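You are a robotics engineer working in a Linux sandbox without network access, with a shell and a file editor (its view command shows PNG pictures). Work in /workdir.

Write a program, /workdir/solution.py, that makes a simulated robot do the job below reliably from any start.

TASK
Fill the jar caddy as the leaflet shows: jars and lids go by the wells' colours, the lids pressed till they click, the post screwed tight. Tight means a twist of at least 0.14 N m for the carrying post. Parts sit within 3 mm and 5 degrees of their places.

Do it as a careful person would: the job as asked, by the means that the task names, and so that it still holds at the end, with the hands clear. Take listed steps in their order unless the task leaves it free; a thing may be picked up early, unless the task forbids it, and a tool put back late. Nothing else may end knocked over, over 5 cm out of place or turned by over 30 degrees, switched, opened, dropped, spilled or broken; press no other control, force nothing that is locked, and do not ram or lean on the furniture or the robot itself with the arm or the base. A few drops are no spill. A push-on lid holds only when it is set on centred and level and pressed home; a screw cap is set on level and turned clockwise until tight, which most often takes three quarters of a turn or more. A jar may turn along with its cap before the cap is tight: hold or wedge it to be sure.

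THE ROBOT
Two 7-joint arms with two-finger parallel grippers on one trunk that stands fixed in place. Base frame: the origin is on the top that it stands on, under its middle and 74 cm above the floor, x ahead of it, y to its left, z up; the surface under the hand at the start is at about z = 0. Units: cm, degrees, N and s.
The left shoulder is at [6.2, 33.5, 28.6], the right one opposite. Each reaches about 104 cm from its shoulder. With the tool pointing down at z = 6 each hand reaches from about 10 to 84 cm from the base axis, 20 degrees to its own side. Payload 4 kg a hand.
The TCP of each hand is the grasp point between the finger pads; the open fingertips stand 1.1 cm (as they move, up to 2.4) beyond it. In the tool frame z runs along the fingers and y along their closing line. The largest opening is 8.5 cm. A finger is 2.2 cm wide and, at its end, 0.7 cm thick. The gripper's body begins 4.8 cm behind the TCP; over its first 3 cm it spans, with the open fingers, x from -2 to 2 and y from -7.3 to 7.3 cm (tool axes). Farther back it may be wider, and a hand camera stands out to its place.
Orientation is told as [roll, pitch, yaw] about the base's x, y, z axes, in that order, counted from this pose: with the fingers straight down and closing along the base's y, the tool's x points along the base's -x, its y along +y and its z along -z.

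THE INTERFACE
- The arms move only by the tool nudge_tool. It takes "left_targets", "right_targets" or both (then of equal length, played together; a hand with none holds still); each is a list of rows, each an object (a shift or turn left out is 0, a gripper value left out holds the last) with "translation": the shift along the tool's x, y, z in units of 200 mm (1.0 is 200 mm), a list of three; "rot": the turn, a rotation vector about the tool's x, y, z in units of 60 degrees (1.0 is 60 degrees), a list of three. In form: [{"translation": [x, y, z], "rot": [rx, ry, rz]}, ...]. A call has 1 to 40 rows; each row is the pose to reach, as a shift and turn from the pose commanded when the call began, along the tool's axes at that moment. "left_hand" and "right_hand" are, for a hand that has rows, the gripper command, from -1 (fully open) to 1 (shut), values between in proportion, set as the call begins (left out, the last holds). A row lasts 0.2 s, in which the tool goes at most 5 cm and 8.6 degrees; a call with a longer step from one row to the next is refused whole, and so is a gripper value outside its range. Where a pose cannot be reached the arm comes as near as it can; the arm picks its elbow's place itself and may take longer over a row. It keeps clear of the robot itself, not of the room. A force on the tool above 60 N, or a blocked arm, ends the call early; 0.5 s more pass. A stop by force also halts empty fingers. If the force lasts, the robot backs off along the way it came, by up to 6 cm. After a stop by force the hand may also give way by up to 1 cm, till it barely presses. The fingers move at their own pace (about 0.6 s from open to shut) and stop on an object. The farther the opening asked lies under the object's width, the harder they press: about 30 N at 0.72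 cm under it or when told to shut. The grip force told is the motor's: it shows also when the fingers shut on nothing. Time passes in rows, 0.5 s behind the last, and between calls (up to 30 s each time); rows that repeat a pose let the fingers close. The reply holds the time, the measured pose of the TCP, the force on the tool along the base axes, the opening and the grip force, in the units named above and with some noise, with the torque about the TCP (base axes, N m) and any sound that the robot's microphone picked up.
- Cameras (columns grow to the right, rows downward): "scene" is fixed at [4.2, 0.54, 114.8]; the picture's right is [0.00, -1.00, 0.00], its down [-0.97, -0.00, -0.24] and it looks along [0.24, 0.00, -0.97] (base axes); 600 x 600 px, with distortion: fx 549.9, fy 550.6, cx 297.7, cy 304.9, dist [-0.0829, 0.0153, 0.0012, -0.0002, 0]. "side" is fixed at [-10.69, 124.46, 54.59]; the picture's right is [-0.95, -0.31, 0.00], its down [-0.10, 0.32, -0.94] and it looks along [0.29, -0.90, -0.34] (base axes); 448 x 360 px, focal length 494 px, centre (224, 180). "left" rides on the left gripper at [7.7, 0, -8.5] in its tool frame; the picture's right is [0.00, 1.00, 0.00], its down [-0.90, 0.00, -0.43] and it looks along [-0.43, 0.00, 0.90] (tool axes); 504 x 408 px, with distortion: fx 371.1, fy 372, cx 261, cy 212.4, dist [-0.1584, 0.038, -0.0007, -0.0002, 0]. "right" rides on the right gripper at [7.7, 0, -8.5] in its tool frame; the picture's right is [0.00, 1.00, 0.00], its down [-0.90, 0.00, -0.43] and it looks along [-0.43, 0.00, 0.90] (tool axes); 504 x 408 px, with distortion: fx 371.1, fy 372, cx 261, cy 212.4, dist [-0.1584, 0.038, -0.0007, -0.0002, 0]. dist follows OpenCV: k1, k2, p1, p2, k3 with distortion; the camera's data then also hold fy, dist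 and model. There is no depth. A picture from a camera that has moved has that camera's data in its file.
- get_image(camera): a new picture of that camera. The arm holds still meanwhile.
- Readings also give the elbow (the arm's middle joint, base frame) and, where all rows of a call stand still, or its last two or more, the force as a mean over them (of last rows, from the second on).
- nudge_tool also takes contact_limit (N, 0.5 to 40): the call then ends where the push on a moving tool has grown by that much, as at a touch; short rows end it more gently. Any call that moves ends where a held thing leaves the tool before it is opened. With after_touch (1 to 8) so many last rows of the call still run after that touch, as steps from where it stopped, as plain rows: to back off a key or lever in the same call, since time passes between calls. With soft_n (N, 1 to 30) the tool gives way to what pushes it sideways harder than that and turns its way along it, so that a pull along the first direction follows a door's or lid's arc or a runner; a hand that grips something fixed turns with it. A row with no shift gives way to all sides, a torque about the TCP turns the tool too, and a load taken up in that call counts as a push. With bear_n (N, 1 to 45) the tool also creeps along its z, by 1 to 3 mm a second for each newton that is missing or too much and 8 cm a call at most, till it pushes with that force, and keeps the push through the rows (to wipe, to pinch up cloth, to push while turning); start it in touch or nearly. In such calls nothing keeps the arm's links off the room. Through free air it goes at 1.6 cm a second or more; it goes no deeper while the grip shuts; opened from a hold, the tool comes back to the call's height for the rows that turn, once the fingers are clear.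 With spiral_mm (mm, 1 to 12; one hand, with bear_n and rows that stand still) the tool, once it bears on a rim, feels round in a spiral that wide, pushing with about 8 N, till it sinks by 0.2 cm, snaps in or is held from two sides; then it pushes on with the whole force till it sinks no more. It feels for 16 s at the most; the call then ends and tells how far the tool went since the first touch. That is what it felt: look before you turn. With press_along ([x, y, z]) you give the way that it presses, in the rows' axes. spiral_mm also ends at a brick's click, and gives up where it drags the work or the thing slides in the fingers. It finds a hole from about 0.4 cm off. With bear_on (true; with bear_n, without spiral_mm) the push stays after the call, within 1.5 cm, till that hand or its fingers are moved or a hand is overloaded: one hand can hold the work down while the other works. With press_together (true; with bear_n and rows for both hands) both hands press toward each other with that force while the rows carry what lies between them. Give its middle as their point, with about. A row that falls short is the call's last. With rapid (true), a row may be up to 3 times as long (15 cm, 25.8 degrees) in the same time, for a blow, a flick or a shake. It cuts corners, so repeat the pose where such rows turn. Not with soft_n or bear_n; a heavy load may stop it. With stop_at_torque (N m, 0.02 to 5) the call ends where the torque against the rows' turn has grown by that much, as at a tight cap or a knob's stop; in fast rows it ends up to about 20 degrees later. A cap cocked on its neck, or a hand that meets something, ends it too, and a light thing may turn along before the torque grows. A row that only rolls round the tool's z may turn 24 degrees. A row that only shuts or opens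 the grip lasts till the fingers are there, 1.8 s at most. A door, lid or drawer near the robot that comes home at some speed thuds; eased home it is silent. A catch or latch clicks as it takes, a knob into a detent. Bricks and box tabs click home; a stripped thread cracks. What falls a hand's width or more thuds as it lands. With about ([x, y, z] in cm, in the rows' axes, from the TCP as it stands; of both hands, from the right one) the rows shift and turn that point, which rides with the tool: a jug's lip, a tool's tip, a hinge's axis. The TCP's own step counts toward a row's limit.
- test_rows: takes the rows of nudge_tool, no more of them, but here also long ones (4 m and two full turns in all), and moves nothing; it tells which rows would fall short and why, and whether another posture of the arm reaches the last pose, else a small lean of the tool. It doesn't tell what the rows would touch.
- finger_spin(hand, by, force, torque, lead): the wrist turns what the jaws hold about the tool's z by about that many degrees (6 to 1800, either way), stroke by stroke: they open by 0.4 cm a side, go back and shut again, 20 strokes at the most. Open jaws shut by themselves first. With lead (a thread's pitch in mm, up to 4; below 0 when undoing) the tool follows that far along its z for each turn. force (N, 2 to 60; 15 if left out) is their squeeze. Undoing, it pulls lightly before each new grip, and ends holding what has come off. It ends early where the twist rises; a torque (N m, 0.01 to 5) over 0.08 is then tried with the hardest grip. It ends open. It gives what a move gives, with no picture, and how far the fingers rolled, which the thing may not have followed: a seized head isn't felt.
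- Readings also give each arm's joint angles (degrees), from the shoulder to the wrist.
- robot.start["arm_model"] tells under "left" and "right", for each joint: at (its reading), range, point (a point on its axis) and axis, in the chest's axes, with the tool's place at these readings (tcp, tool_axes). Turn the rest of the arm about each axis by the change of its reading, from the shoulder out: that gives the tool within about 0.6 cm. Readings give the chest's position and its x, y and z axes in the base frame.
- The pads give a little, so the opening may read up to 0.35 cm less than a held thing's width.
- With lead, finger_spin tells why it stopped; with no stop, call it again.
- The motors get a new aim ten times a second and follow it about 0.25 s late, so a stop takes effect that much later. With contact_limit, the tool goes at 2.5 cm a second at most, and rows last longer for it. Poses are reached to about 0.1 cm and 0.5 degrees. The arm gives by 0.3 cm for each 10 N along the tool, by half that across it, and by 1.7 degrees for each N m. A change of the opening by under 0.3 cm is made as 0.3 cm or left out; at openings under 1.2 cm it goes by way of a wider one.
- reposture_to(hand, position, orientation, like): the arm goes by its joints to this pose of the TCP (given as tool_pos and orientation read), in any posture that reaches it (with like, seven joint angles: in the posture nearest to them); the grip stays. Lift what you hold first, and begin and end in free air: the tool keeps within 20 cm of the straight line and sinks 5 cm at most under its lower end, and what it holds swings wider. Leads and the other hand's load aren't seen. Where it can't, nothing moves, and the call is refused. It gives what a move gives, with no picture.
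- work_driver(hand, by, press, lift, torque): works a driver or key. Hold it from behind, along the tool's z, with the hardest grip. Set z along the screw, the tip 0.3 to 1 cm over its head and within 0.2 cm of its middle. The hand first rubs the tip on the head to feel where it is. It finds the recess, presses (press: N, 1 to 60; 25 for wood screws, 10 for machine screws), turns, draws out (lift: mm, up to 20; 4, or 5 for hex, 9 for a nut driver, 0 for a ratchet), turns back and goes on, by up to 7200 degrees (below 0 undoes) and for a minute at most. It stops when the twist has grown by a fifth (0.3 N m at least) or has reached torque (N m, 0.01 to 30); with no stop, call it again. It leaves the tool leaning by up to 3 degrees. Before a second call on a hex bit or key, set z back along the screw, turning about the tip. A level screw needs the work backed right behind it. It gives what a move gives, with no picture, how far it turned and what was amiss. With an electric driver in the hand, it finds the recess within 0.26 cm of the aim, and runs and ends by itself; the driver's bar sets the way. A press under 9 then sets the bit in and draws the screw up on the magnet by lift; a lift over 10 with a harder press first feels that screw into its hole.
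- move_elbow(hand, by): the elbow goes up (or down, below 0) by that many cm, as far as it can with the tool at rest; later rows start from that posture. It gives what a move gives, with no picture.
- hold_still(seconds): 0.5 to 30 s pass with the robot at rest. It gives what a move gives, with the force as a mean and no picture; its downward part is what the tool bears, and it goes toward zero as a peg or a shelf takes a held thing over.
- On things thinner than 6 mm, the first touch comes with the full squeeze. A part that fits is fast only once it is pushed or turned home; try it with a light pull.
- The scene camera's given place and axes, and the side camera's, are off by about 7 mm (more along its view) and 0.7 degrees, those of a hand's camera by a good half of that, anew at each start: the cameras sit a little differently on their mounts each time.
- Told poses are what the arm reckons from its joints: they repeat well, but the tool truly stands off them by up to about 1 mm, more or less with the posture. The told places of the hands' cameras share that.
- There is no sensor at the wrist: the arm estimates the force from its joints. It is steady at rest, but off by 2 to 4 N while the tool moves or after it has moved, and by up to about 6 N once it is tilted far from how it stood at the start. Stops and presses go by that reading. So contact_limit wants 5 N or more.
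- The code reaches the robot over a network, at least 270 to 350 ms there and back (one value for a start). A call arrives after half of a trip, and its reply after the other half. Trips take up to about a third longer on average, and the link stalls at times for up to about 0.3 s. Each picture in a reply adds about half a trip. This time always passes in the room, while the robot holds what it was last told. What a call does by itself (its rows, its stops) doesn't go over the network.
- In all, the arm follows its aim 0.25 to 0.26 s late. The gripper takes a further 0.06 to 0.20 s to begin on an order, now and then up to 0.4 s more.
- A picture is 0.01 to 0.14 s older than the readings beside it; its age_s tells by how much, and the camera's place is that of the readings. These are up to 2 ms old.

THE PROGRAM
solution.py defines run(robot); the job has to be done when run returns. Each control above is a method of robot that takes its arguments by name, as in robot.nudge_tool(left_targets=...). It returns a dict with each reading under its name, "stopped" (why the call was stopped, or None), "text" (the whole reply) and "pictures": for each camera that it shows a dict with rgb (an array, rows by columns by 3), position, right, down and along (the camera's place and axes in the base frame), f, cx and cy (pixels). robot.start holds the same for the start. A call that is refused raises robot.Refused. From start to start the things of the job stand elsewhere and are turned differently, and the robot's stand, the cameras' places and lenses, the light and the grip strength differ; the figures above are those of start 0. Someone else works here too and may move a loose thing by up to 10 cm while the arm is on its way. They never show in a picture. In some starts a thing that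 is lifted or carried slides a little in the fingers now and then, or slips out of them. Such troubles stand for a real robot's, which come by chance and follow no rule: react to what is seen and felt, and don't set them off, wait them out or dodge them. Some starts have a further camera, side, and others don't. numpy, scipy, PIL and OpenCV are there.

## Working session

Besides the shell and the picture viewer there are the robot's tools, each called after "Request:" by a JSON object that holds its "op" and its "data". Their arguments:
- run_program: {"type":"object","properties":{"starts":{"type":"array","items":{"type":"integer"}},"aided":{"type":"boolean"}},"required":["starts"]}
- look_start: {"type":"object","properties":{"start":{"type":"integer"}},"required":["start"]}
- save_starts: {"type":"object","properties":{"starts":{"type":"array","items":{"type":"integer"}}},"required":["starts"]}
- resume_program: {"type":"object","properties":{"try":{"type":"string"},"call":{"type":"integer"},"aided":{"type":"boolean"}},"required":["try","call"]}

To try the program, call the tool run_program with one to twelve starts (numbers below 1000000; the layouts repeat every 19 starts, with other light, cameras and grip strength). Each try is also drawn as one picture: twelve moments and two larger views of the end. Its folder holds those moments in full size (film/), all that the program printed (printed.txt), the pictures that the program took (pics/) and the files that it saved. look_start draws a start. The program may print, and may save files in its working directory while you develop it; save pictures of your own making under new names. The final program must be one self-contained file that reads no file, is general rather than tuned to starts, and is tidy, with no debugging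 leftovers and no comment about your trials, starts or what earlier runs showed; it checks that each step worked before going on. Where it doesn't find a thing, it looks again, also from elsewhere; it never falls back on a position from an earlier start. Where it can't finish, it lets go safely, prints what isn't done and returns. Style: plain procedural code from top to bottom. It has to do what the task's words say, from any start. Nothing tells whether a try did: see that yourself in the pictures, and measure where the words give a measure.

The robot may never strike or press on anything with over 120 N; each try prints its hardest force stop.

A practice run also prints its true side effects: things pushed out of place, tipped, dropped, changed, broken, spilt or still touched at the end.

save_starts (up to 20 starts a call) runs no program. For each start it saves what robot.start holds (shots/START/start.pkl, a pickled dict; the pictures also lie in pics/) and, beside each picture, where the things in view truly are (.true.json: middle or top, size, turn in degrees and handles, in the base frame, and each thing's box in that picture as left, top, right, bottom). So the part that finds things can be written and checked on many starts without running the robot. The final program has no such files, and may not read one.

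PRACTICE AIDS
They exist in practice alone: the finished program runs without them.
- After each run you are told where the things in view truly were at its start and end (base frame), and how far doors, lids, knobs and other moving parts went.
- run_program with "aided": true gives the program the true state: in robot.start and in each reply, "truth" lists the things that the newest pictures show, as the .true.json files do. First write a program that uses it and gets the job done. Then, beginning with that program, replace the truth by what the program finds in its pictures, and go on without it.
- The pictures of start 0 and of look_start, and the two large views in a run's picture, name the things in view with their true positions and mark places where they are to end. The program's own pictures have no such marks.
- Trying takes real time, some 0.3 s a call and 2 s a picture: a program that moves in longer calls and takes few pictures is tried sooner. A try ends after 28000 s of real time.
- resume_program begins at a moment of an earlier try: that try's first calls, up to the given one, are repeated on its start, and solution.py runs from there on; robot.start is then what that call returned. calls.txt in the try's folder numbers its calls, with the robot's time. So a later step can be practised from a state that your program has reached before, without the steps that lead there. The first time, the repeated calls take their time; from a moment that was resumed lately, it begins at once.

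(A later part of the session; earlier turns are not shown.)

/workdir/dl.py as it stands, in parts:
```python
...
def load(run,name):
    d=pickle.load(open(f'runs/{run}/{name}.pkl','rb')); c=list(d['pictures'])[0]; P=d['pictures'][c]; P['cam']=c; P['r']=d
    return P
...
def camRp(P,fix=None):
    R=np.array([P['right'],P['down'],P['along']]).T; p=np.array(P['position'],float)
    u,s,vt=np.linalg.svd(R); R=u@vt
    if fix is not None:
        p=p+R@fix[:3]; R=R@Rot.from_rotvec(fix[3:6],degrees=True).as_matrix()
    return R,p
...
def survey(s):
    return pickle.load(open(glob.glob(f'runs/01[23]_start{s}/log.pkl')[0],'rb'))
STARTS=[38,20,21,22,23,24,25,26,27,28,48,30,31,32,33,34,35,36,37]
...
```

View /workdir/v/a.png

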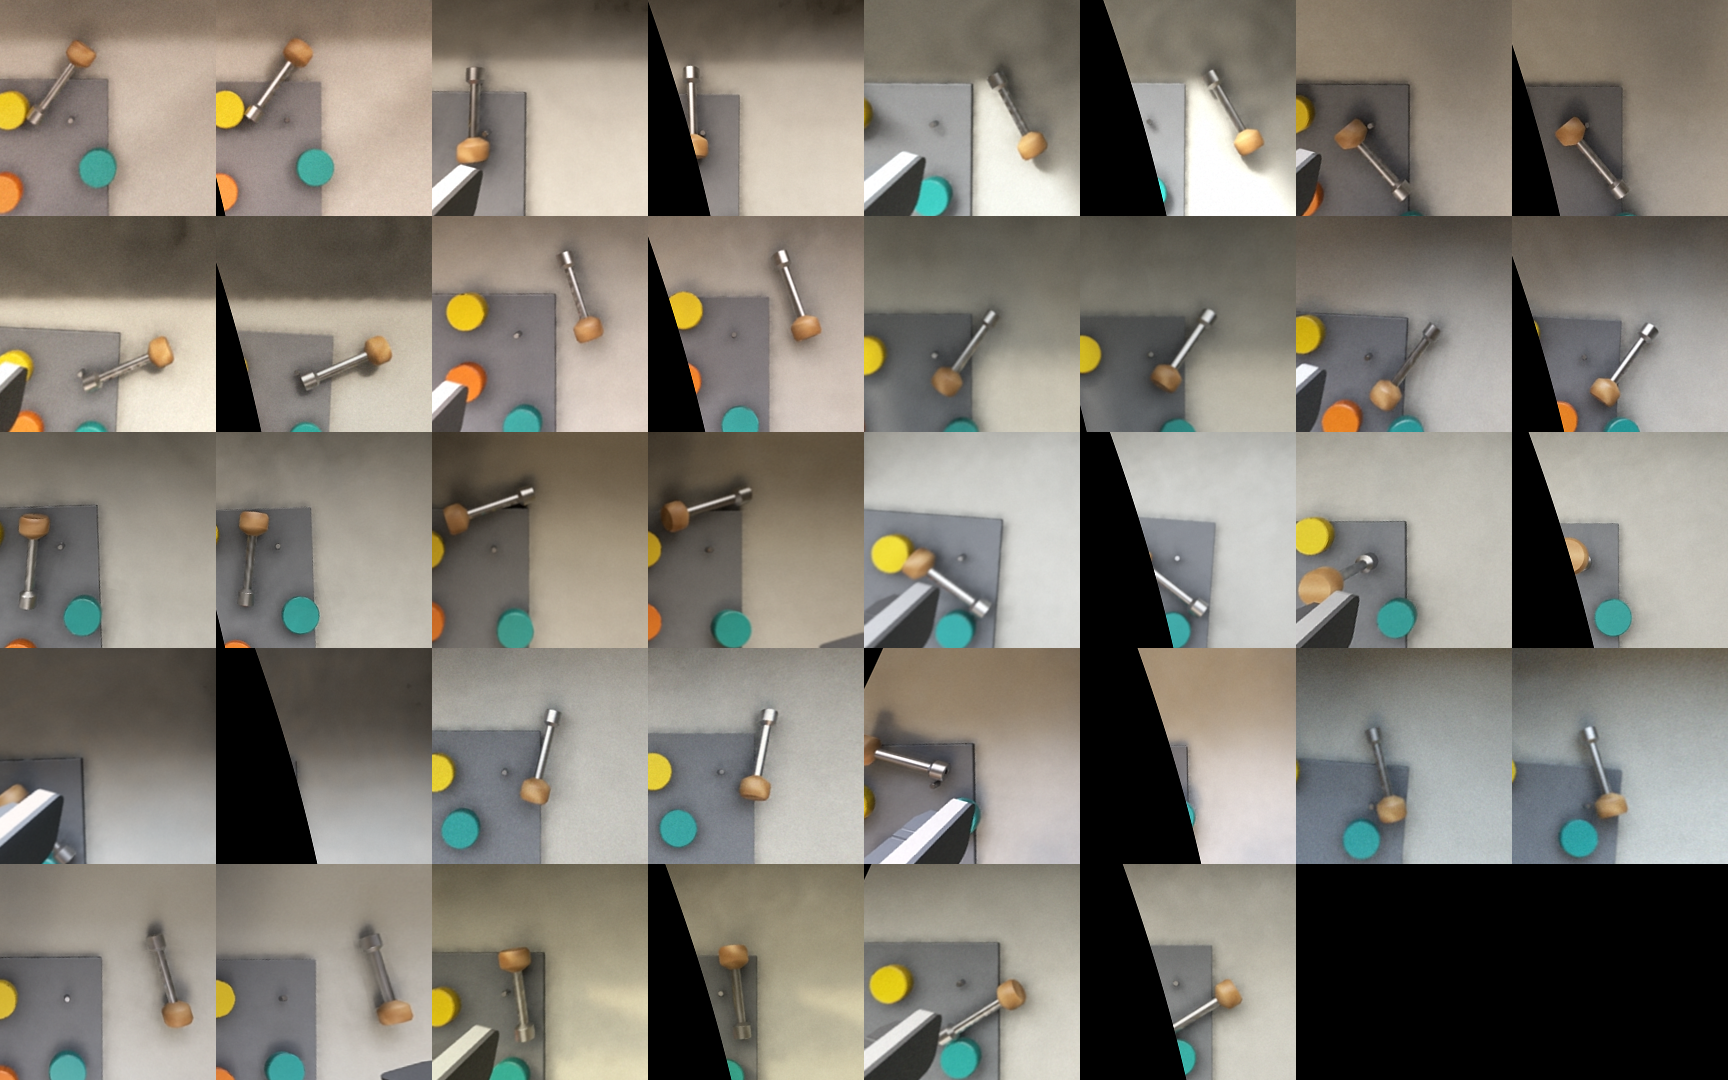

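```bash
mkdir -p /workdir/src && cd /workdir/src && cat > a_base.py <<'E'
"""Fills the jar caddy: the jars, then the lids, then the carrying post.

Lengths are in cm, angles in degrees and forces in N. Every part is a body of
revolution, whose pose is the middle of its foot and the direction of its axis.
"""
import cv2
import numpy as np
from scipy.optimize import least_squares, linear_sum_assignment
from scipy.spatial.transform import Rotation

# The leaflet's order, for the jars and again for the lids.
COLOURS = ('red', 'yellow', 'green', 'teal', 'orange', 'blue', 'black', 'purple')
FILLINGS = dict(zip(COLOURS, ('chilli', 'lemon', 'herb', 'herb', 'cumin', 'pale', 'black', 'pale')))
# Hue, its spread, and the saturations between which a paint begins to count.
PAINTS = {
    'red': (0, 20, .24, .42), 'yellow': (53, 13, .36, .52), 'green': (106, 22, .14, .30),
    'teal': (180, 26, .14, .30), 'orange': (26, 13, .36, .48), 'blue': (225, 20, .18, .34),
    'purple': (272, 24, .13, .28), 'chilli': (2, 20, .08, .25), 'lemon': (56, 15, .12, .30),
    'herb': (72, 26, .07, .20), 'cumin': (32, 15, .10, .25), 'wood': (30, 15, .17, .30),
    'any': (0, 1e4, .14, .28)}

# solids: cylinders (from, to, radius) along the axis, for keeping clear.
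# faces: cones (from, radius, to, radius, paint, weight), for recognising.
# rims: circles (station, radius, paint, side on which the body lies, what ends there).
# sides: cones (from, radius, to, radius, paint) whose flanks show as edges.
# mark: the station of the patch of colour that catches the eye.
SHAPES = {
    'jar': dict(
        solids=[(0, 6, 2.1)], mark=3.4, width=4.2,
        faces=[(2.45, 2.12, 4.4, 2.12, 'own', 3), (.45, 1.88, 2.3, 1.88, 'filling', .5),
               (4.6, 1.85, 5.5, 1.6, 'filling', .5), (5.5, 1.6, 5.5, 0, 'filling', 1),
               (.45, 0, .45, 1.88, 'filling', 1)],
        rims=[(2.45, 2.12, 'own', 1, 'band'), (4.4, 2.12, 'own', -1, 'band'),
              (5.5, 1.6, 'filling', -1, 'disc'), (.45, 1.88, 'filling', 1, 'body')],
        sides=[(2.6, 2.12, 4.25, 2.12, 'own'), (.7, 1.88, 2.1, 1.88, 'filling')]),
    'lid': dict(
        solids=[(0, 1.6, 2.3)], mark=.8, width=4.5,
        faces=[(0, 2.3, 1.5, 2.3, 'own', 1), (1.6, 2.2, 1.6, 0, 'own', 1), (0, 0, 0, 2.2, 'own', 1)],
        rims=[(0, 2.3, 'own', 1, 'body'), (1.5, 2.27, 'own', -1, 'body')],
        sides=[(.2, 2.3, 1.3, 2.3, 'own')]),
    'post': dict(
        solids=[(0, 1.9, 1.1), (1.9, 8.9, .6), (8.9, 11.7, 1.7)], mark=10.3, width=1.2,
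        faces=[(8.8, .8, 9.5, 1.7, 'own', 1), (9.5, 1.7, 11.1, 1.7, 'own', 1), (11.1, 1.7, 11.7, 1.1, 'own', 1),
               (11.7, 1.1, 11.7, 0, 'own', 1), (.2, 1.1, 1.6, 1.1, 'metal', 1.5), (2.2, .6, 8.4, .6, 'metal', 1.5)],
        rims=[(0, 1.1, 'metal', 1, 'body'), (9.5, 1.7, 'own', 1, 'body'), (11.1, 1.7, 'own', -1, 'body'),
              (11.7, 1.1, 'own', -1, 'body')],
        sides=[(.2, 1.1, 1.4, 1.1, 'metal'), (2.4, .6, 5.3, .6, 'metal'), (5.6, .6, 8.4, .6, 'metal'),
               (9.6, 1.7, 11, 1.7, 'own')])}

CADDY_HALF, CADDY_TOP, RING_RADIUS, WELL_RADIUS = (13.2, 7.4), 3.1, 2.79, 2.2
WELLS = np.array([(x, y, CADDY_TOP) for y in (4.1, -4.1) for x in (9.6, 3.2, -3.2, -9.6)])
SEATS = {'jar': 1.3, 'lid': 6.35, 'post': 3.55}
MAT_HALF, MAT_TOP, MAT_PIN = (13.85, 12.95), .8, (9, -8.5, 0)
LEAFLET_HALF, LEAFLET_LENGTH, LEAFLET_LEAN = 21, 30.2, np.radians(60)

HANDS = {'left': 1, 'right': -1}
SHOULDERS = {hand: np.array([6, 33 * side, 28.58]) for hand, side in HANDS.items()}
JOINT_SIGNS = {'left': np.array([-1, 1, 1, 1, 1, 1, 1]), 'right': np.array([1, 1, -1, 1, -1, 1, -1])}
JOINT_LIMITS = np.array([175, 126, 175, 145, 175, 117, 175])
UPPER_ARM, FOREARM, WRIST_TO_TCP = 42.08, 31.44, 30.95
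CAMERA_AT, CAMERA_ALONG = np.array([7.7, 0, -8.5]), np.array([-.4315, 0, .9021])
TOOL_DOWN = np.diag([-1., 1., -1.])
UP = np.array([0., 0., 1.])

STATE = {}   # the robot, its last readings, the cameras' corrections
ROOM = {}    # poses (x, y, yaw) of the caddy, the mats and the leaflet; the wells' colours
PARTS = {}   # the jars, the lids and the post, by name


class Trouble(Exception):
    """A step didn't work out."""


# ---------------------------------------------------------------- geometry

def unit(v):
    return v / (np.linalg.norm(v, axis=-1, keepdims=True) + 1e-12)


def dot(a, b):
    return (a * b).sum(-1)


def angle_between(a, b):
    return np.degrees(np.arccos(np.clip(dot(a, b), -1, 1)))


def circle(count):
    angles = np.linspace(0, 2 * np.pi, count, endpoint=False)
    return np.stack([np.cos(angles), np.sin(angles), 0 * angles], -1)


def frame_about(axis, toward=(.6, .48, .64)):
    """Three axes as columns: the third is axis, the first points to toward as well as it can."""
    toward = np.asarray(toward) + [1e-6, 2e-6, 0]
    first = unit(toward - dot(toward, axis)[..., None] * axis)
    return np.stack([first, np.cross(axis, first), axis], -1)


def from_flat(pose, local):
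    """Points of a thing that stands at (x, y, yaw), in the base frame."""
    x, y, yaw = np.moveaxis(np.asarray(pose, float)[..., None], -2, 0)
    c, s = np.cos(np.radians(yaw)), np.sin(np.radians(yaw))
    a, b, z = np.atleast_2d(local).T
    return np.stack([x + c * a - s * b, y + s * a + c * b, z + 0 * x], -1)


def to_flat(pose, points):
    c, s = np.cos(np.radians(pose[2])), np.sin(np.radians(pose[2]))
    return (points - [pose[0], pose[1], 0]) @ np.array([[c, -s, 0], [s, c, 0], [0, 0, 1]])


def inside_by(pose, half, points):
    """How far points lie within a rectangle's outline; below 0 outside it."""
    return (half - abs(to_flat(pose, points)[..., :2])).min(-1)


def ground_height(points):
    height = np.zeros(points.shape[:-1])
    for mat in ROOM.get('mats', []):
        height[inside_by(mat, MAT_HALF, points) > 0] = MAT_TOP
    if 'caddy' in ROOM:
        height[inside_by(ROOM['caddy'], CADDY_HALF, points) > 0] = CADDY_TOP
        to_wells = np.linalg.norm(to_flat(ROOM['caddy'], points)[..., None, :2] - WELLS[:, :2], axis=-1)
        height[to_wells.min(-1) < WELL_RADIUS + .3] = SEATS['jar']
    return height


def rim_points(kind, foot, axis, count=12):
    """Points round both ends of each of a part's cylinders."""
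    local = np.concatenate([radius * circle(count) + station * UP
                            for low, high, radius in SHAPES[kind]['solids'] for station in (low, high)])
    return foot[..., None, :] + local @ np.swapaxes(frame_about(axis), -1, -2)


def mark_of(part):
    return part['foot'] + SHAPES[part['kind']]['mark'] * part['axis']


def finger_tip(opening):
    """How far the fingertips stand beyond the TCP; they swing on an arc."""
    return np.sqrt(5.7 ** 2 - (opening / 2 - .6) ** 2) - 3.3


def box_points(low, high, step):
    counts = [int(np.ceil((b - a) / step)) + 1 for a, b in zip(low, high)]
    grid = np.stack(np.meshgrid(*map(np.linspace, low, high, counts)), -1).reshape(-1, 3)
    return grid[np.isclose(grid, low).any(1) | np.isclose(grid, high).any(1)]


def finger_pieces(opening):
    """Pad, finger, knuckle and outer link of both fingers, as points in the tool's axes."""
    y, tip = opening / 2, finger_tip(opening)
    pieces = [box_points((-1.1, y, tip - 3.75), (1.1, y + .75, tip), .75),
              box_points((-.8, y + .7, tip - 4), (.8, y + 1.25, tip - .6), .9),
              np.concatenate([box_points((-1.5, y + .5, z), (1.5, y + 1.3 + 1.8 * k, z + .01), 1)
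                              for k, z in ((0, tip - 3.4), (.5, tip - 4.1), (1, tip - 4.8))]),
              np.concatenate([box_points((-1.9, 0, z), (1.9, y + 3.1 + k * (3.9 - y) * .85, z + .01), 1.3)
                              for k, z in ((0, min(tip - 5.8, -4.8)), (.5, -6), (1, -7.5), (1, -9))])]
    return pieces + [piece * [1, -1, 1] for piece in pieces]


E
cat > b_vision.py <<'E'
# ---------------------------------------------------------------- pictures

def camera_pose(picture, mount=None):
    """The camera's place and axes, corrected for how it sits on the hand."""
    mount = STATE['mount'][picture['hand']] if mount is None else mount
    axes = picture['axes']
    return picture['eye'] + axes @ mount[:3], axes @ cv2.Rodrigues(np.radians(mount[3:]))[0]


def project(picture, points, mount=None):
    eye, axes = camera_pose(picture, mount)
    x, y, depth = np.moveaxis((points - eye) @ axes, -1, 0)
    depth = np.maximum(depth, .5)
    x, y = x / depth, y / depth
    k1, k2, p1, p2 = picture['dist'][:4]
    r2 = np.minimum(x * x + y * y, 1.5)
    gain = 1 + (k1 + k2 * r2) * r2 + 2 * (p1 * y + p2 * x)
    (fx, _, cx), (_, fy, cy) = picture['lens'][:2]
    return np.stack([fx * (x * gain + p2 * r2) + cx, fy * (y * gain + p1 * r2) + cy], -1)


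def paint_over(mask, picture, points):
    pixels = np.clip(project(picture, points), -4000, 4000).astype(np.int32)
    cv2.fillConvexPoly(mask, cv2.convexHull(pixels), 0)


def prepare_picture(raw, hand, opening):
    """A picture with its camera's data and the mask of what the robot itself doesn't hide."""
    u, _, v = np.linalg.svd(np.array([raw['right'], raw['down'], raw['along']], float).T)
    picture = dict(hand=hand, rgb=np.asarray(raw['rgb'], np.float32), eye=np.array(raw['position'], float),
                   axes=u @ v, dist=np.array(raw.get('dist', np.zeros(5)), float), maps={},
                   lens=np.array([[raw['f'], 0, raw['cx']], [0, raw.get('fy', raw['f']), raw['cy']], [0, 0, 1.]]))
    picture['opening'] = opening
    return picture


def open_view(picture, part=None, point=None):
    """Mask of the pixels that show neither the robot nor another part in front of point."""
    mask = np.ones(picture['rgb'].shape[:2], np.uint8)
    eye, axes = camera_pose(picture)
    tool = picture['axes'] @ np.array([[0, 1, 0], np.cross(CAMERA_ALONG, [0, 1, 0]), CAMERA_ALONG])
    for piece in finger_pieces(picture['opening']):
        paint_over(mask, picture, picture['eye'] + (piece - CAMERA_AT) @ tool.T)
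    columns = [(shoulder[:2], 5, 32) for shoulder in SHOULDERS.values()] + [((2, 0), 6, 12), ((0, 0), 4, 40)]
    bodies = [np.concatenate([radius * circle(12) + [x, y, z] for z in np.linspace(0, height, 9)])
              for (x, y), radius, height in columns]
    for other in PARTS.values():
        if other is not part and other['foot'] is not None:
            alike = part is not None and other['colour'] == part['colour'] and part['foot'] is None
            if alike or point is None or np.linalg.norm(mark_of(other) - eye) < np.linalg.norm(point - eye):
                bodies += list(rim_points(other['kind'], other['foot'], other['axis']).reshape(-1, 24, 3))
    for body in bodies:
        ahead = unit(body - eye) @ axes[:, 2] > .5
        if ahead.sum() > 2:
            paint_over(mask, picture, body[ahead])
    return cv2.erode(mask, np.ones((5, 5), np.uint8), borderValue=0)


def find_white(pictures):
    """The colour that grey things have in a camera's pictures."""
    pixels = np.concatenate([picture['rgb'][:250:4, ::4].reshape(-1, 3) for picture in pictures])
    pixels = pixels[(pixels.max(1) < 245) & (pixels.min(1) > 30)]
    tints = np.log(pixels / pixels.mean(1, keepdims=True))
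    white = np.median(tints, 0)
    for _ in range(3):
        off = np.linalg.norm(tints - white, axis=1)
        white = np.median(tints[off <= np.percentile(off, 60)], 0)
    return np.exp(white)


def ramp(values, low, high):
    return np.clip((values - low) / (high - low), 0, 1)


def paint_map(picture, paint):
    """How much each pixel looks like the paint, from 0 to 1; for 'shade', how dark it is."""
    maps = picture['maps']
    if not maps:
        maps['smooth'] = cv2.GaussianBlur(picture['rgb'], (0, 0), .8) / STATE['white'][picture['hand']]
        red, green, blue = cv2.split(maps['smooth'])
        value = np.maximum(np.maximum(red, green), blue) + 20
        a, b = (red - (green + blue) / 2) / value, .866 * (green - blue) / value
        maps.update(hue=np.degrees(np.arctan2(b, a)), saturation=np.hypot(a, b), shade=-2 * np.log(value))
    if paint not in maps:
        shade, saturation = maps['shade'], maps['saturation']
        if paint in PAINTS:
            hue, spread, low, high = PAINTS[paint]
            maps[paint] = np.exp(-(((maps['hue'] - hue + 180) % 360 - 180) / spread) ** 2) * ramp(saturation, low, high)
        elif paint == 'metal':
            blurred = cv2.GaussianBlur(shade, (0, 0), 1)
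            slope = np.hypot(cv2.Sobel(blurred, -1, 1, 0), cv2.Sobel(blurred, -1, 0, 1)) / 8
            maps[paint] = cv2.GaussianBlur(ramp(slope, .015, .08) * ramp(saturation, .35, .2), (0, 0), 1.5)
        else:
            size = int(np.clip(2400 / picture['eye'][2], 50, 240)) | 1
            kernel, blurred = np.ones((size, size), np.uint8), cv2.GaussianBlur(shade, (0, 0), 3)
            if paint == 'black':
                maps[paint] = ramp(shade - cv2.morphologyEx(blurred, cv2.MORPH_OPEN, kernel), .25, .7)
            else:
                maps[paint] = ramp(shade - cv2.medianBlur(np.uint8((blurred + 12) * 40), size) / 40 + 12, .7, -.3)
            maps[paint] = np.float32(maps[paint] * ramp(saturation, .3, .15))
    return maps[paint]


def look_up(image, pixels):
    """The image's values at the nearest pixels; its border stands for all that lies outside."""
    return image[np.clip(pixels[..., 1] + .5, 0, image.shape[0] - 1).astype(int),
                 np.clip(pixels[..., 0] + .5, 0, image.shape[1] - 1).astype(int)]


def climb(score, guesses, step, rounds=7, count=300):
    """The best scoring row near the guesses, by trying ever smaller changes of the best ones."""
    random = np.random.default_rng(0)
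    for k in range(rounds):
        best = guesses[np.argsort(-score(guesses))[:max(3, 24 - 4 * k)]]
        changes = random.normal(size=(count, len(step))) * step * .68 ** k
        guesses = np.concatenate([best, best[random.integers(len(best), size=count)] + changes])
    scores = score(guesses)
    return guesses[scores.argmax()], scores.max()


def find_edges(picture, mask, outline, reach):
    """Seeks an outline's edges across its line. Gives the points, the pixels found, the normals, their number."""
    points, tangents, outward, paints = outline
    pixels = project(picture, points)
    normals = unit(project(picture, points + .01 * tangents) - pixels) @ [[0, 1], [-1, 0]]
    normals *= np.sign(dot(normals, project(picture, points + .01 * outward) - pixels) + 1e-9)[:, None]
    scales = picture['lens'][0, 0] / np.linalg.norm(points - picture['eye'], axis=1)
    seen = (look_up(mask, pixels + 2 * normals) & look_up(mask, pixels - 2 * normals)) > 0
    points, pixels, normals, scales, paints = (a[seen] for a in (points, pixels, normals, scales, paints))
    if not seen.any():
        return points, pixels, normals, 0
    spans = np.maximum(reach * scales, 2)[:, None]
    steps = np.arange(-np.ceil(spans.max()) - 4, np.ceil(spans.max()) + 4.1, .5)
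    lines = np.float32(pixels[:, None] + steps[:, None] * normals[:, None])
    likeness = np.zeros(lines.shape[:2])
    for paint in set(paints):
        likeness[paints == paint] = look_up(paint_map(picture, paint), lines[paints == paint])
    colours = cv2.remap(picture['maps']['smooth'], lines, None, cv2.INTER_LINEAR, borderMode=cv2.BORDER_REPLICATE)
    slopes = np.linalg.norm(colours[:, 8:-4] - colours[:, 4:-8], axis=-1) * look_up(mask, lines[:, 6:-6])
    drops = np.clip(likeness[:, :-12] - likeness[:, 12:], 0, 1)
    drops[paints == 'metal'] = 0
    steps = steps[6:-6]
    peaks = (slopes >= np.roll(slopes, 1, 1)) & (slopes >= np.roll(slopes, -1, 1)) & (abs(steps) <= spans)
    merit = np.sqrt(slopes) * (.25 + drops) * np.exp(-.7 * (steps / spans) ** 2) * peaks
    best = merit.argmax(1)[:, None]
    top = np.take_along_axis(slopes, best, 1)
    weights = np.maximum(slopes - .7 * top, 0) * (abs(steps - steps[best]) <= 2) + 1e-12
    shifts = (weights @ steps / weights.sum(1))[:, None]
    found = (merit.max(1) > 0) & (top[:, 0] > 5)
    return points[found], (pixels + shifts * normals)[found], normals[found], seen.sum()


def soften(errors, scale):
    """Residuals whose squares grow only slowly for outliers."""
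    return np.sign(errors) * scale * np.sqrt(np.log1p((errors / scale) ** 2))


# ---------------------------------------------------------------- finding the caddy, the mats and the leaflet

def find_flat(pictures, paint, inner, outer, low, high):
    """The pose (x, y, yaw) at which the inner points show most of the paint and the outer ones least."""
    masks = [open_view(picture) for picture in pictures]

    def score(poses):
        total = count = 0
        for picture, mask in zip(pictures, masks):
            ins, outs = (project(picture, from_flat(poses, local)) for local in (inner, outer))
            seen = look_up(mask, ins) & look_up(mask, outs)
            image = paint_map(picture, paint)
            total = total + seen * np.clip(look_up(image, ins) - look_up(image, outs), -.5, 1)
            count = count + seen
        return (total / (count + .3)).mean(-1)

    guesses = np.random.default_rng(0).uniform(low, high, (5000, 3))
    return climb(score, guesses, np.array([1.5, 1.5, 5]), rounds=8)


def border_pairs(half, height, offsets):
    """Pairs of points inside and outside a rectangle's border."""
    along = np.linspace(-.8, .8, 5)
    places = np.array([p for side in (-1, 1) for t in along for p in ((side, t), (t, side))])
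    normals = np.trunc(places)
    return [np.concatenate([np.c_[places * half + sign * offset * normals, np.full(len(places), height)]
                            for offset in offsets]) for sign in (-1, 1)]


def ring_outline(pose):
    around = circle(32)
    local = (WELLS[:, None] + RING_RADIUS * around).reshape(-1, 3)
    outward = from_flat((0, 0, pose[2]), np.tile(around, (len(WELLS), 1)))
    return from_flat(pose, local), np.cross(UP, outward), outward, np.repeat(ROOM['wells'], len(around))


def ring_likeness(pictures, pose, radii):
    """For each well and each colour, how much of that colour lies round the well."""
    total, count = np.zeros((len(WELLS), len(COLOURS))), np.zeros((len(WELLS), 1))
    local = WELLS[:, None, None] + circle(24)[:, None] * np.array(radii)[:, None]
    for picture in pictures:
        pixels = project(picture, from_flat(pose, local.reshape(-1, 3)).reshape(local.shape))
        seen = look_up(open_view(picture), pixels).min(-1)
        count += seen.sum(1, keepdims=True)
        for k, colour in enumerate(COLOURS):
            total[:, k] += (look_up(paint_map(picture, colour), pixels).max(-1) * seen).sum(1)
    return total / (count + 3)


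def fit_caddy(pictures, reaches, calibrate=False):
    """Fits the caddy's pose to its rings, and the cameras' mounts if asked. Gives the share of edges that agree."""
    masks = [open_view(picture) for picture in pictures]
    start = ROOM['caddy']
    for reach in reaches:
        pose = ROOM['caddy']
        edges = [find_edges(picture, mask, ring_outline(pose), reach) for picture, mask in zip(pictures, masks)]

        def errors(values):
            mounts = dict(zip(HANDS, values[3:].reshape(-1, 6)))
            return np.concatenate([
                dot(project(picture, from_flat(values[:3], to_flat(pose, points)), mounts.get(picture['hand']))
                    - pixels, normals) for picture, (points, pixels, normals, _) in zip(pictures, edges)])

        values = np.concatenate([pose, *STATE['mount'].values()]) if calibrate else pose
        values = least_squares(lambda v: np.r_[soften(errors(v), max(.7, 4 * reach)), (v[:3] - start) * [1, 1, 2], v[3:]],
                               values, x_scale=1., diff_step=None, max_nfev=12).x
        ROOM['caddy'] = values[:3]
        STATE['mount'].update(zip(HANDS, values[3:].reshape(-1, 6)))
    return (abs(errors(values)) < 1.5).sum() / (sum(edge[3] for edge in edges) + 10)


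def find_caddy(pictures):
    """Finds the caddy by its outline and reads the colours of its wells."""
    pose, score = find_flat(pictures, 'any', *border_pairs(CADDY_HALF, CADDY_TOP, (.7, 1.6)), (15, -35, 0), (58, 35, 180))
    if score < .25:
        return False
    radii = (2, 2.3, 2.55, 2.8, 3.1)
    if 'wells' in ROOM:
        order = [COLOURS.index(colour) for colour in ROOM['wells']]
        pose = max((pose, pose + [0, 0, 180]), key=lambda p: ring_likeness(pictures, p, radii)[:, order].trace())
    else:
        likeness = ring_likeness(pictures, pose, radii)
        ROOM['wells'] = [COLOURS[k] for k in linear_sum_assignment(-likeness)[1]]
    ROOM['caddy'] = pose
    return True


def find_furniture(pictures):
    """Finds the two mats beside the caddy and the leaflet behind it."""
    pairs = border_pairs(MAT_HALF, MAT_TOP, (.6, 1.6))
    ROOM['mats'] = []
    for hand, side in HANDS.items():
        own = [picture for picture in pictures if picture['hand'] == hand]
        near, far = sorted(ROOM['caddy'][1] + side * np.array([15, 48]))
        pose, score = find_flat(own, 'shade', *pairs, (24, near, -20), (48, far, 20))
        if score > .3:
            ROOM['mats'].append(pose)
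    slope = np.array([np.cos(LEAFLET_LEAN), 0, np.sin(LEAFLET_LEAN)])
    drawings = [(15, 6.2), (5, 6), (-5, 7.5), (-15, 7.1), (15, 20.3), (5, 20.2), (-5, 20.2), (-15, 20.2)]
    shifts = [((0, 0), (0, -4.6)), ((-2.5, -.5), (-2.5, -4.6)), ((2.5, .3), (2.5, -3.8)),
              ((2, .8), (2, 4.4)), ((-2.5, .3), (-2.5, 4.4)), ((3, 0), (5, -1.5)), ((-3, -.5), (-5, 1.5))]
    inked, blank = (np.array([(up + shift[k][1]) * slope + [0, across + shift[k][0], 0]
                              for across, up in drawings for shift in shifts]) for k in (0, 1))
    ahead = [picture for picture in pictures if picture['axes'][0, 2] > .05]
    ROOM['leaflet'], score = find_flat(ahead, 'shade', inked, blank, (42, -28, -15), (64, 28, 15))
    return score


# ---------------------------------------------------------------- finding the parts

def paint_of(part, paint):
    return {'own': part['colour'], 'filling': FILLINGS.get(part['colour'])}.get(paint, paint)


def face_points(kind):
    """Sample points of a part's faces, with their normals, weights and paints."""
    samples = []
    for low, r_low, high, r_high, paint, weight in SHAPES[kind]['faces']:
        length = np.hypot(high - low, r_high - r_low)
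        shares = (np.arange(np.ceil(length / 1.2)) + .5) / np.ceil(length / 1.2)
        for share in shares:
            radius = r_low + share * (r_high - r_low)
            around = circle(10 if radius > .8 else 6)
            for outward in around[around[:, 0] > (-2 if abs(r_high - r_low) > .5 else .2)]:
                samples.append((radius * outward + (low + share * (high - low)) * UP,
                                ((high - low) * outward + (r_low - r_high) * UP) / length,
                                weight * radius * length / len(shares) / len(around), paint))
    return [np.array(column) for column in zip(*samples)]


def part_scores(part, views, feet, axes):
    """For poses of a part: how well the views show it there, from 0 to 1, and in how many views it shows."""
    local, normals, areas, paints = face_points(part['kind'])
    low, high, radius = SHAPES[part['kind']]['solids'][-1]
    middles = feet + (low + high) / 2 * axes
    total, shown = np.zeros(len(feet)), np.zeros(len(feet))
    for picture, mask in views:
        eye = camera_pose(picture)[0]
        frames = np.swapaxes(frame_about(axes, eye - feet), 1, 2)
        points = feet[:, None] + local @ frames
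        weights = areas * np.maximum(dot(normals @ frames, unit(eye - points)), 0)
        pixels = project(picture, points)
        seen = weights * look_up(mask, pixels)
        likeness = np.zeros(seen.shape)
        for paint in set(paints):
            likeness[:, paints == paint] = look_up(paint_map(picture, paint_of(part, paint)), pixels[:, paints == paint])
        around = circle(14) @ np.swapaxes(frame_about(unit(eye - middles), axes), 1, 2)
        along = dot(around, axes[:, None])[..., None]
        halo = project(picture, middles[:, None] + np.clip(3 * along, -1, 1) * (high - low) / 2 * axes[:, None]
                       + radius * unit(around - along * axes[:, None]) + .45 * around)
        outside = look_up(paint_map(picture, part['colour']), halo) * look_up(mask, halo)
        share = seen.sum(1) / (weights.sum(1) + 1e-9)
        weight = share ** 2 * np.minimum(40 / np.linalg.norm(eye - middles, axis=1), 1)
        total += weight * (dot(seen, likeness) / (seen.sum(1) + 1e-9) - .7 * outside.mean(1))
        shown += weight
    return total / (shown + .15), shown


def unrest(kind, feet, axes):
    """A penalty for poses that sink into what is under them or float above it."""
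    points = rim_points(kind, feet, axes, 8)
    gap = (points[..., 2] - ground_height(points)).min(-1)
    return .12 * np.maximum(-gap - .15, 0) + .04 * np.clip(gap - .3, 0, 3)


def match_part(part, views, marks, axes, step, resting=True):
    """The best pose of a part near the guessed ones, by its colours. Gives the score, the foot and the axis."""
    mark = SHAPES[part['kind']]['mark']

    def score(rows):
        axes = unit(rows[:, 3:])
        feet = rows[:, :3] - mark * axes
        return part_scores(part, views, feet, axes)[0] - (unrest(part['kind'], feet, axes) if resting else 0)

    row, best = climb(score, np.c_[marks, axes], np.array([step] * 3 + [step / 4] * 3), count=200)
    return best, row[:3] - mark * unit(row[3:]), unit(row[3:])


def part_outline(part, foot, axis, eye):
    """The edges that a part shows to the eye: points, tangents, outward directions and paints."""
    shape, edges = SHAPES[part['kind']], []
    frame = frame_about(axis, eye - foot)
    away, _, level = (eye - foot) @ frame
    for station, radius, paint, side, end in shape['rims']:
        outward = circle(int(16 * radius))
        near = (away * outward[:, 0] - radius) / np.hypot(away, level - station)
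        end_shows = (level - station) * side < 0
        shows = near > .08
        if end_shows and end != 'band':
            shows = (near < -.03) | (end == 'disc')
        edges += [(radius * way + station * UP, np.cross(UP, way), way if end_shows and end != 'band' else -side * UP, paint)
                  for way in outward[shows]]
    for low, r_low, high, r_high, paint in shape['sides']:
        for share in np.linspace(0, 1, 5):
            radius, station = r_low + share * (r_high - r_low), low + share * (high - low)
            if away > 1.3 * radius and away > .25 * abs(level - station):
                for side in (-1, 1):
                    way = np.array([radius / away, side * np.sqrt(1 - (radius / away) ** 2), 0])
                    edges.append((radius * way + station * UP, UP, way, paint))
    points, tangents, outward, paints = (np.array(column) for column in zip(*edges))
    rays = points[:, None] + unit([away, 0, level] - points)[:, None] * np.arange(.5, 12, .4)[:, None]
    hidden = np.zeros(len(points), bool)
    for low, r_low, high, r_high, _, _ in shape['faces']:
        if high > low:
            radii = np.interp(rays[..., 2], (low, high), (r_low, r_high), left=0, right=0)
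            hidden |= (np.hypot(rays[..., 0], rays[..., 1]) < radii - .06).any(1)
    paints = np.array([paint_of(part, paint) for paint in paints])
    return tuple(a[~hidden] for a in (foot + points @ frame.T, tangents @ frame.T, outward @ frame.T, paints))


def fit_part(part, views, foot, axis, leeway, reaches=(.45, .3, .2, .12, .12)):
    """Fits a part's pose to its edges, within a leeway in cm. Gives the share that agrees, the foot and the axis."""
    pivot = foot + SHAPES[part['kind']]['mark'] * axis
    values = np.zeros(6)

    def moved(points, values, inverse=False):
        turn = cv2.Rodrigues(values[3:] / 4)[0]
        return (points - pivot - values[:3]) @ turn + pivot if inverse else (points - pivot) @ turn.T + pivot + values[:3]

    for reach in reaches:
        base, tip = moved(np.array([foot, foot + axis]), values)
        edges = [find_edges(picture, mask, part_outline(part, base, tip - base, camera_pose(picture)[0]), reach)
                 for picture, mask in views]
        fixed = [moved(edge[0], values, inverse=True) for edge in edges]

        def errors(values):
            return np.concatenate([dot(project(picture, moved(points, values)) - edge[1], edge[2])
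                                   for (picture, _), points, edge in zip(views, fixed, edges)])

        values = least_squares(lambda v: np.r_[soften(errors(v), max(.8, 6 * reach)), v / leeway], values, max_nfev=10).x
    base, tip = moved(np.array([foot, foot + axis]), values)
    return (abs(errors(values)) < 1.3).sum() / (sum(edge[3] for edge in edges) + 5), base, tip - base


def views_of(part, pictures, point):
    """The pictures that have the point in their field, each with its mask."""
    inside = [picture for picture in pictures
              if (abs(project(picture, point) - picture['lens'][:2, 2]) < picture['lens'][:2, 2] + 20).all()]
    return [(picture, open_view(picture, part, point)) for picture in inside]


def colour_spots(part, pictures):
    """The places in space at which the pictures agree best on a patch of the part's colour."""
    masks, spots = [], []
    for picture in pictures:
        eye, axes = camera_pose(picture)
        masks.append(open_view(picture, part))
        image = paint_map(picture, part['colour']) * masks[-1]
        _, _, stats, middles = cv2.connectedComponentsWithStats(np.uint8(cv2.GaussianBlur(image, (0, 0), 2) > .35))
        for middle in middles[1:][stats[1:, cv2.CC_STAT_AREA] > 25]:
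            ray = axes @ np.append(cv2.undistortPoints(middle[None, None], picture['lens'], picture['dist']), 1)
            spots += [eye + ray * (z - eye[2]) / ray[2] for z in (1.2, 2.3, 3.4, 4.4, 6, 8, 11, 14) if ray[2] < -.3]
    spots = np.reshape(spots, (-1, 3))
    spots = spots[(spots[:, 0] > -6) & (spots[:, 0] < 72) & (abs(spots[:, 1]) < 75)]
    total, count = np.zeros(len(spots)), np.zeros(len(spots))
    for picture, mask in zip(pictures, masks):
        pixels, width = project(picture, spots), 500 / picture['eye'][2]
        image = paint_map(picture, part['colour'])
        patch = cv2.blur(image, (int(2.5 * width),) * 2) - cv2.blur(image, (int(7 * width),) * 2)
        total += look_up(patch, pixels) * look_up(mask, pixels)
        count += look_up(mask, pixels)
    merit, chosen = total / (count + .5) - .004 * spots[:, 2], []
    for k in np.argsort(-merit):
        if merit[k] > .03 and all(np.linalg.norm(spots[k, :2] - spot[:2]) > 3 for spot in chosen):
            chosen.append(spots[k])
    return chosen[:5]


def detect_part(part, pictures):
    """The most likely pose of a part anywhere in the pictures. Gives the score, the foot and the axis."""
    slants = [np.cos(slant) * UP + np.sin(slant) * circle(count)
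              for slant, count in ((0, 4), (.45, 8), (1, 12), (np.pi / 2, 30), (2.4, 6), (np.pi, 2))]
    directions = np.tile(np.concatenate(slants), (10, 1))
    scatter = np.random.default_rng(0).normal(size=directions.shape) * [.7, .7, .8]
    found = [(0, None, None)]
    for spot in colour_spots(part, pictures):
        if found[0][0] < .8:
            found.append(match_part(part, views_of(part, pictures, spot), spot + scatter, directions, .6))
            found.sort(key=lambda match: -match[0])
    return found[0]


E
cat > ../build.py <<'E'
import sys,glob
parts=sorted(glob.glob('/workdir/src/[a-y]_*.py'))
text=''.join(open(p).read() for p in parts).rstrip()+'\n'
open('/workdir/clean.py','w').write(text)
if len(sys.argv)>1:
    open('/workdir/solution.py','w').write(text+''.join(open('/workdir/src/'+a).read() for a in sys.argv[1:] if a!='final'))
E
cd .. && python build.py && cat > t1.py <<'E'
import time,sys,importlib
from dl import *
import clean as C
def setup(st):
    L=survey(st); C.ROOM.clear(); C.PARTS.clear()
    C.STATE.update(mount={h:np.zeros(6) for h in C.HANDS},white={})
    P=[dict(C.prepare_picture(p,p['cam'],8.5),tag=p['tag']) for p in L[:24]]
    for h in C.HANDS: C.STATE['white'][h]=np.float32(C.find_white([p for p in P if p['hand']==h and p['tag']=='s']))
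    return L,P
if __name__=='__main__':
  OUT={}
  for st in STARTS:
    L,P=setup(st); T={t['name']:t for p in L for t in p['truth']}; c=T['jar caddy']; q=pickle.load(open('cal1.pkl','rb'))[st]
    t=time.time(); S=[p for p in P if p['tag']=='s']
    ok=C.find_caddy([P[i] for i in (3,5,7,15,17,19)]); e0=C.ROOM['caddy']-q[:3]; t1=time.time()
    a=C.fit_caddy([p for p in P if p['tag']=='c']+[P[i] for i in (3,7,15,19)],(.8,.6,.4,.25,.15,.15),True); t2=time.time()
    s=C.find_furniture(S); t3=time.time()
    print(st,ok,e0.round(1),(C.ROOM['caddy']-q[:3]).round(2),''.join(w[0] for w in C.ROOM['wells']),round(a,2),abs(np.r_[C.STATE['mount']['left'],C.STATE['mount']['right']]-q[5:]).max().round(2),np.array(C.ROOM['mats']).round(1).ravel(),C.ROOM['leaflet'].round(1),round(s,2),np.diff([t,t1,t2,t3]).round(1))
    OUT[st]=(dict(C.ROOM),dict(C.STATE['mount']))
  pickle.dump(OUT,open('room.pkl','wb'))
E
export OMP_NUM_THREADS=1 OPENBLAS_NUM_THREADS=1; python t1.py
```

```text
38 True [  0.3  -0.3 180. ] [ -0.    -0.   179.97] pbbotgyr 0.99 0.05 [ 37.   27.5   0.1  36.9 -32.1   1.2] [54.7  0.3 -0.7] 0.4 [0.4 1.  0.7]
20 True [ 0.1 -0.4 -0.2] [ 0.   -0.    0.05] rygtobbp 0.89 0.09 [ 37.6  36.9  -1.3  36.9 -21.8  -0.1] [54.3  8.  -6.6] 0.39 [0.3 1.2 0.6]
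21 True [  0.3   0.4 182.7] [ -0.    -0.   179.97] pbbotgyr 0.82 0.06 [ 35.5  37.2  -4.1  36.2 -22.7  -0.2] [53.  10.2 -1. ] 0.39 [0.3 1.3 0.6]
22 True [  0.3   0.1 180.5] [  0.     0.   180.03] pbbotgyr 1.0 0.03 [ 37.5  33.5  -1.5  37.5 -26.8  -1.7] [54.1  1.6 -3.9] 0.36 [0.3 0.8 0.6]
23 True [  0.2   0.4 180. ] [ -0.01   0.01 180.01] pbbotgyr 0.99 0.08 [ 31.9  32.9   0.1  32.1 -28.2  -2. ] [49.5  0.2  0.8] 0.5 [0.3 1.1 0.6]
24 True [  0.2   0.1 178.2] [ -0.    -0.   180.01] pbbotgyr 0.99 0.02 [ 37.   30.3  -3.6  37.1 -27.   -2.2] [54.2  2.5 -1.7] 0.4 [0.3 0.8 0.6]
25 True [ 0.5  0.2 -0.8] [ 0.  0. -0.] rygtobbp 1.0 0.04 [ 36.3  27.3   0.1  37.1 -32.5   2.4] [54.7 -6.8  1.7] 0.43 [0.3 0.9 0.6]
26 True [ -0.2   0.1 182.2] [ -0.    -0.   180.02] pbbotgyr 0.99 0.02 [ 36.6  32.4  -0.6  35.8 -27.2  -9.4] [54.2  5.4 -4.5] 0.41 [0.3 1.  0.6]
27 True [ 0.2 -0.   1.2] [ 0.   -0.    0.05] rygtobbp 0.99 0.08 [ 37.3  27.6   1.4  37.8 -32.2   0.3] [54.4  5.   1. ] 0.44 [0.3 1.  0.6]
28 True [ 0.   0.4 -0.7] [ 0.    0.   -0.01] rygtobbp 1.0 0.03 [ 36.3  17.6  -0.   36.4 -41.9  -0.1] [ 52.8 -13.5  -2.6] 0.41 [0.3 0.8 0.6]
48 True [-0.4 -0.6 -0.6] [-0.    0.   -0.05] rygtobbp 0.99 0.09 [ 34.3  37.5 -15.   37.5 -23.1  -7.8] [54.9  2.5 -2.3] 0.4 [0.3 0.9 0.6]
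30 True [ 0.2 -0.3 -2.2] [-0.   -0.    0.01] rygtobbp 0.86 0.04 [ 36.8  37.2  -0.3  36.7 -21.6  -0.7] [53.9  7.   1. ] 0.41 [0.3 1.2 0.6]
31 True [  0.6  -0.4 180. ] [  0.    -0.   180.03] pbbotgyr 0.9 0.03 [ 36.   23.2  -4.6  32.8 -18.    2.3] [49.5 10.6 -2.5] 0.46 [0.3 1.2 0.6]
32 True [  0.2   0.3 179.3] [ -0.    -0.   180.02] pbbotgyr 1.0 0.03 [ 36.5  22.4   0.7  36.8 -36.8  -3.5] [52.5 -6.4 -0.4] 0.44 [0.3 0.8 0.6]
33 True [  0.4  -0.3 179.8] [  0.01   0.   180.01] pbbotgyr 0.91 0.03 [ 35.   42.1  -6.2  34.9 -18.1   1.2] [54.2 13.4 -1.1] 0.39 [0.3 1.1 0.6]
34 True [ -0.3   0.3 180.2] [ -0.01  -0.   180.  ] pbbotgyr 0.99 0.09 [ 36.4  17.5  -1.1  34.4 -40.5  -3.9] [ 53.2 -13.3  -0.5] 0.41 [0.3 1.  0.6]
35 True [  0.1   0.3 179.8] [ -0.    -0.   180.03] pbbotgyr 0.99 0.04 [ 37.2  18.8   1.   36.2 -42.4  -0.5] [ 54.3 -13.3  -0.5] 0.35 [0.3 0.8 0.6]
36 True [  0.1   0.  179.5] [ -0.     0.   179.96] pbbotgyr 1.0 0.07 [ 36.1  37.4  -2.4  36.8 -22.4  -0.8] [54.8  7.6  0.7] 0.39 [0.3 0.8 0.5]
37 True [ 0.1 -0.4 -0.9] [ 0.01  0.01 -0.04] rygtobbp 0.99 0.08 [ 34.5  37.6  -2.5  36.7 -22.4  -0.7] [53.7 16.3 -8.6] 0.4 [0.3 1.  0.6]
```

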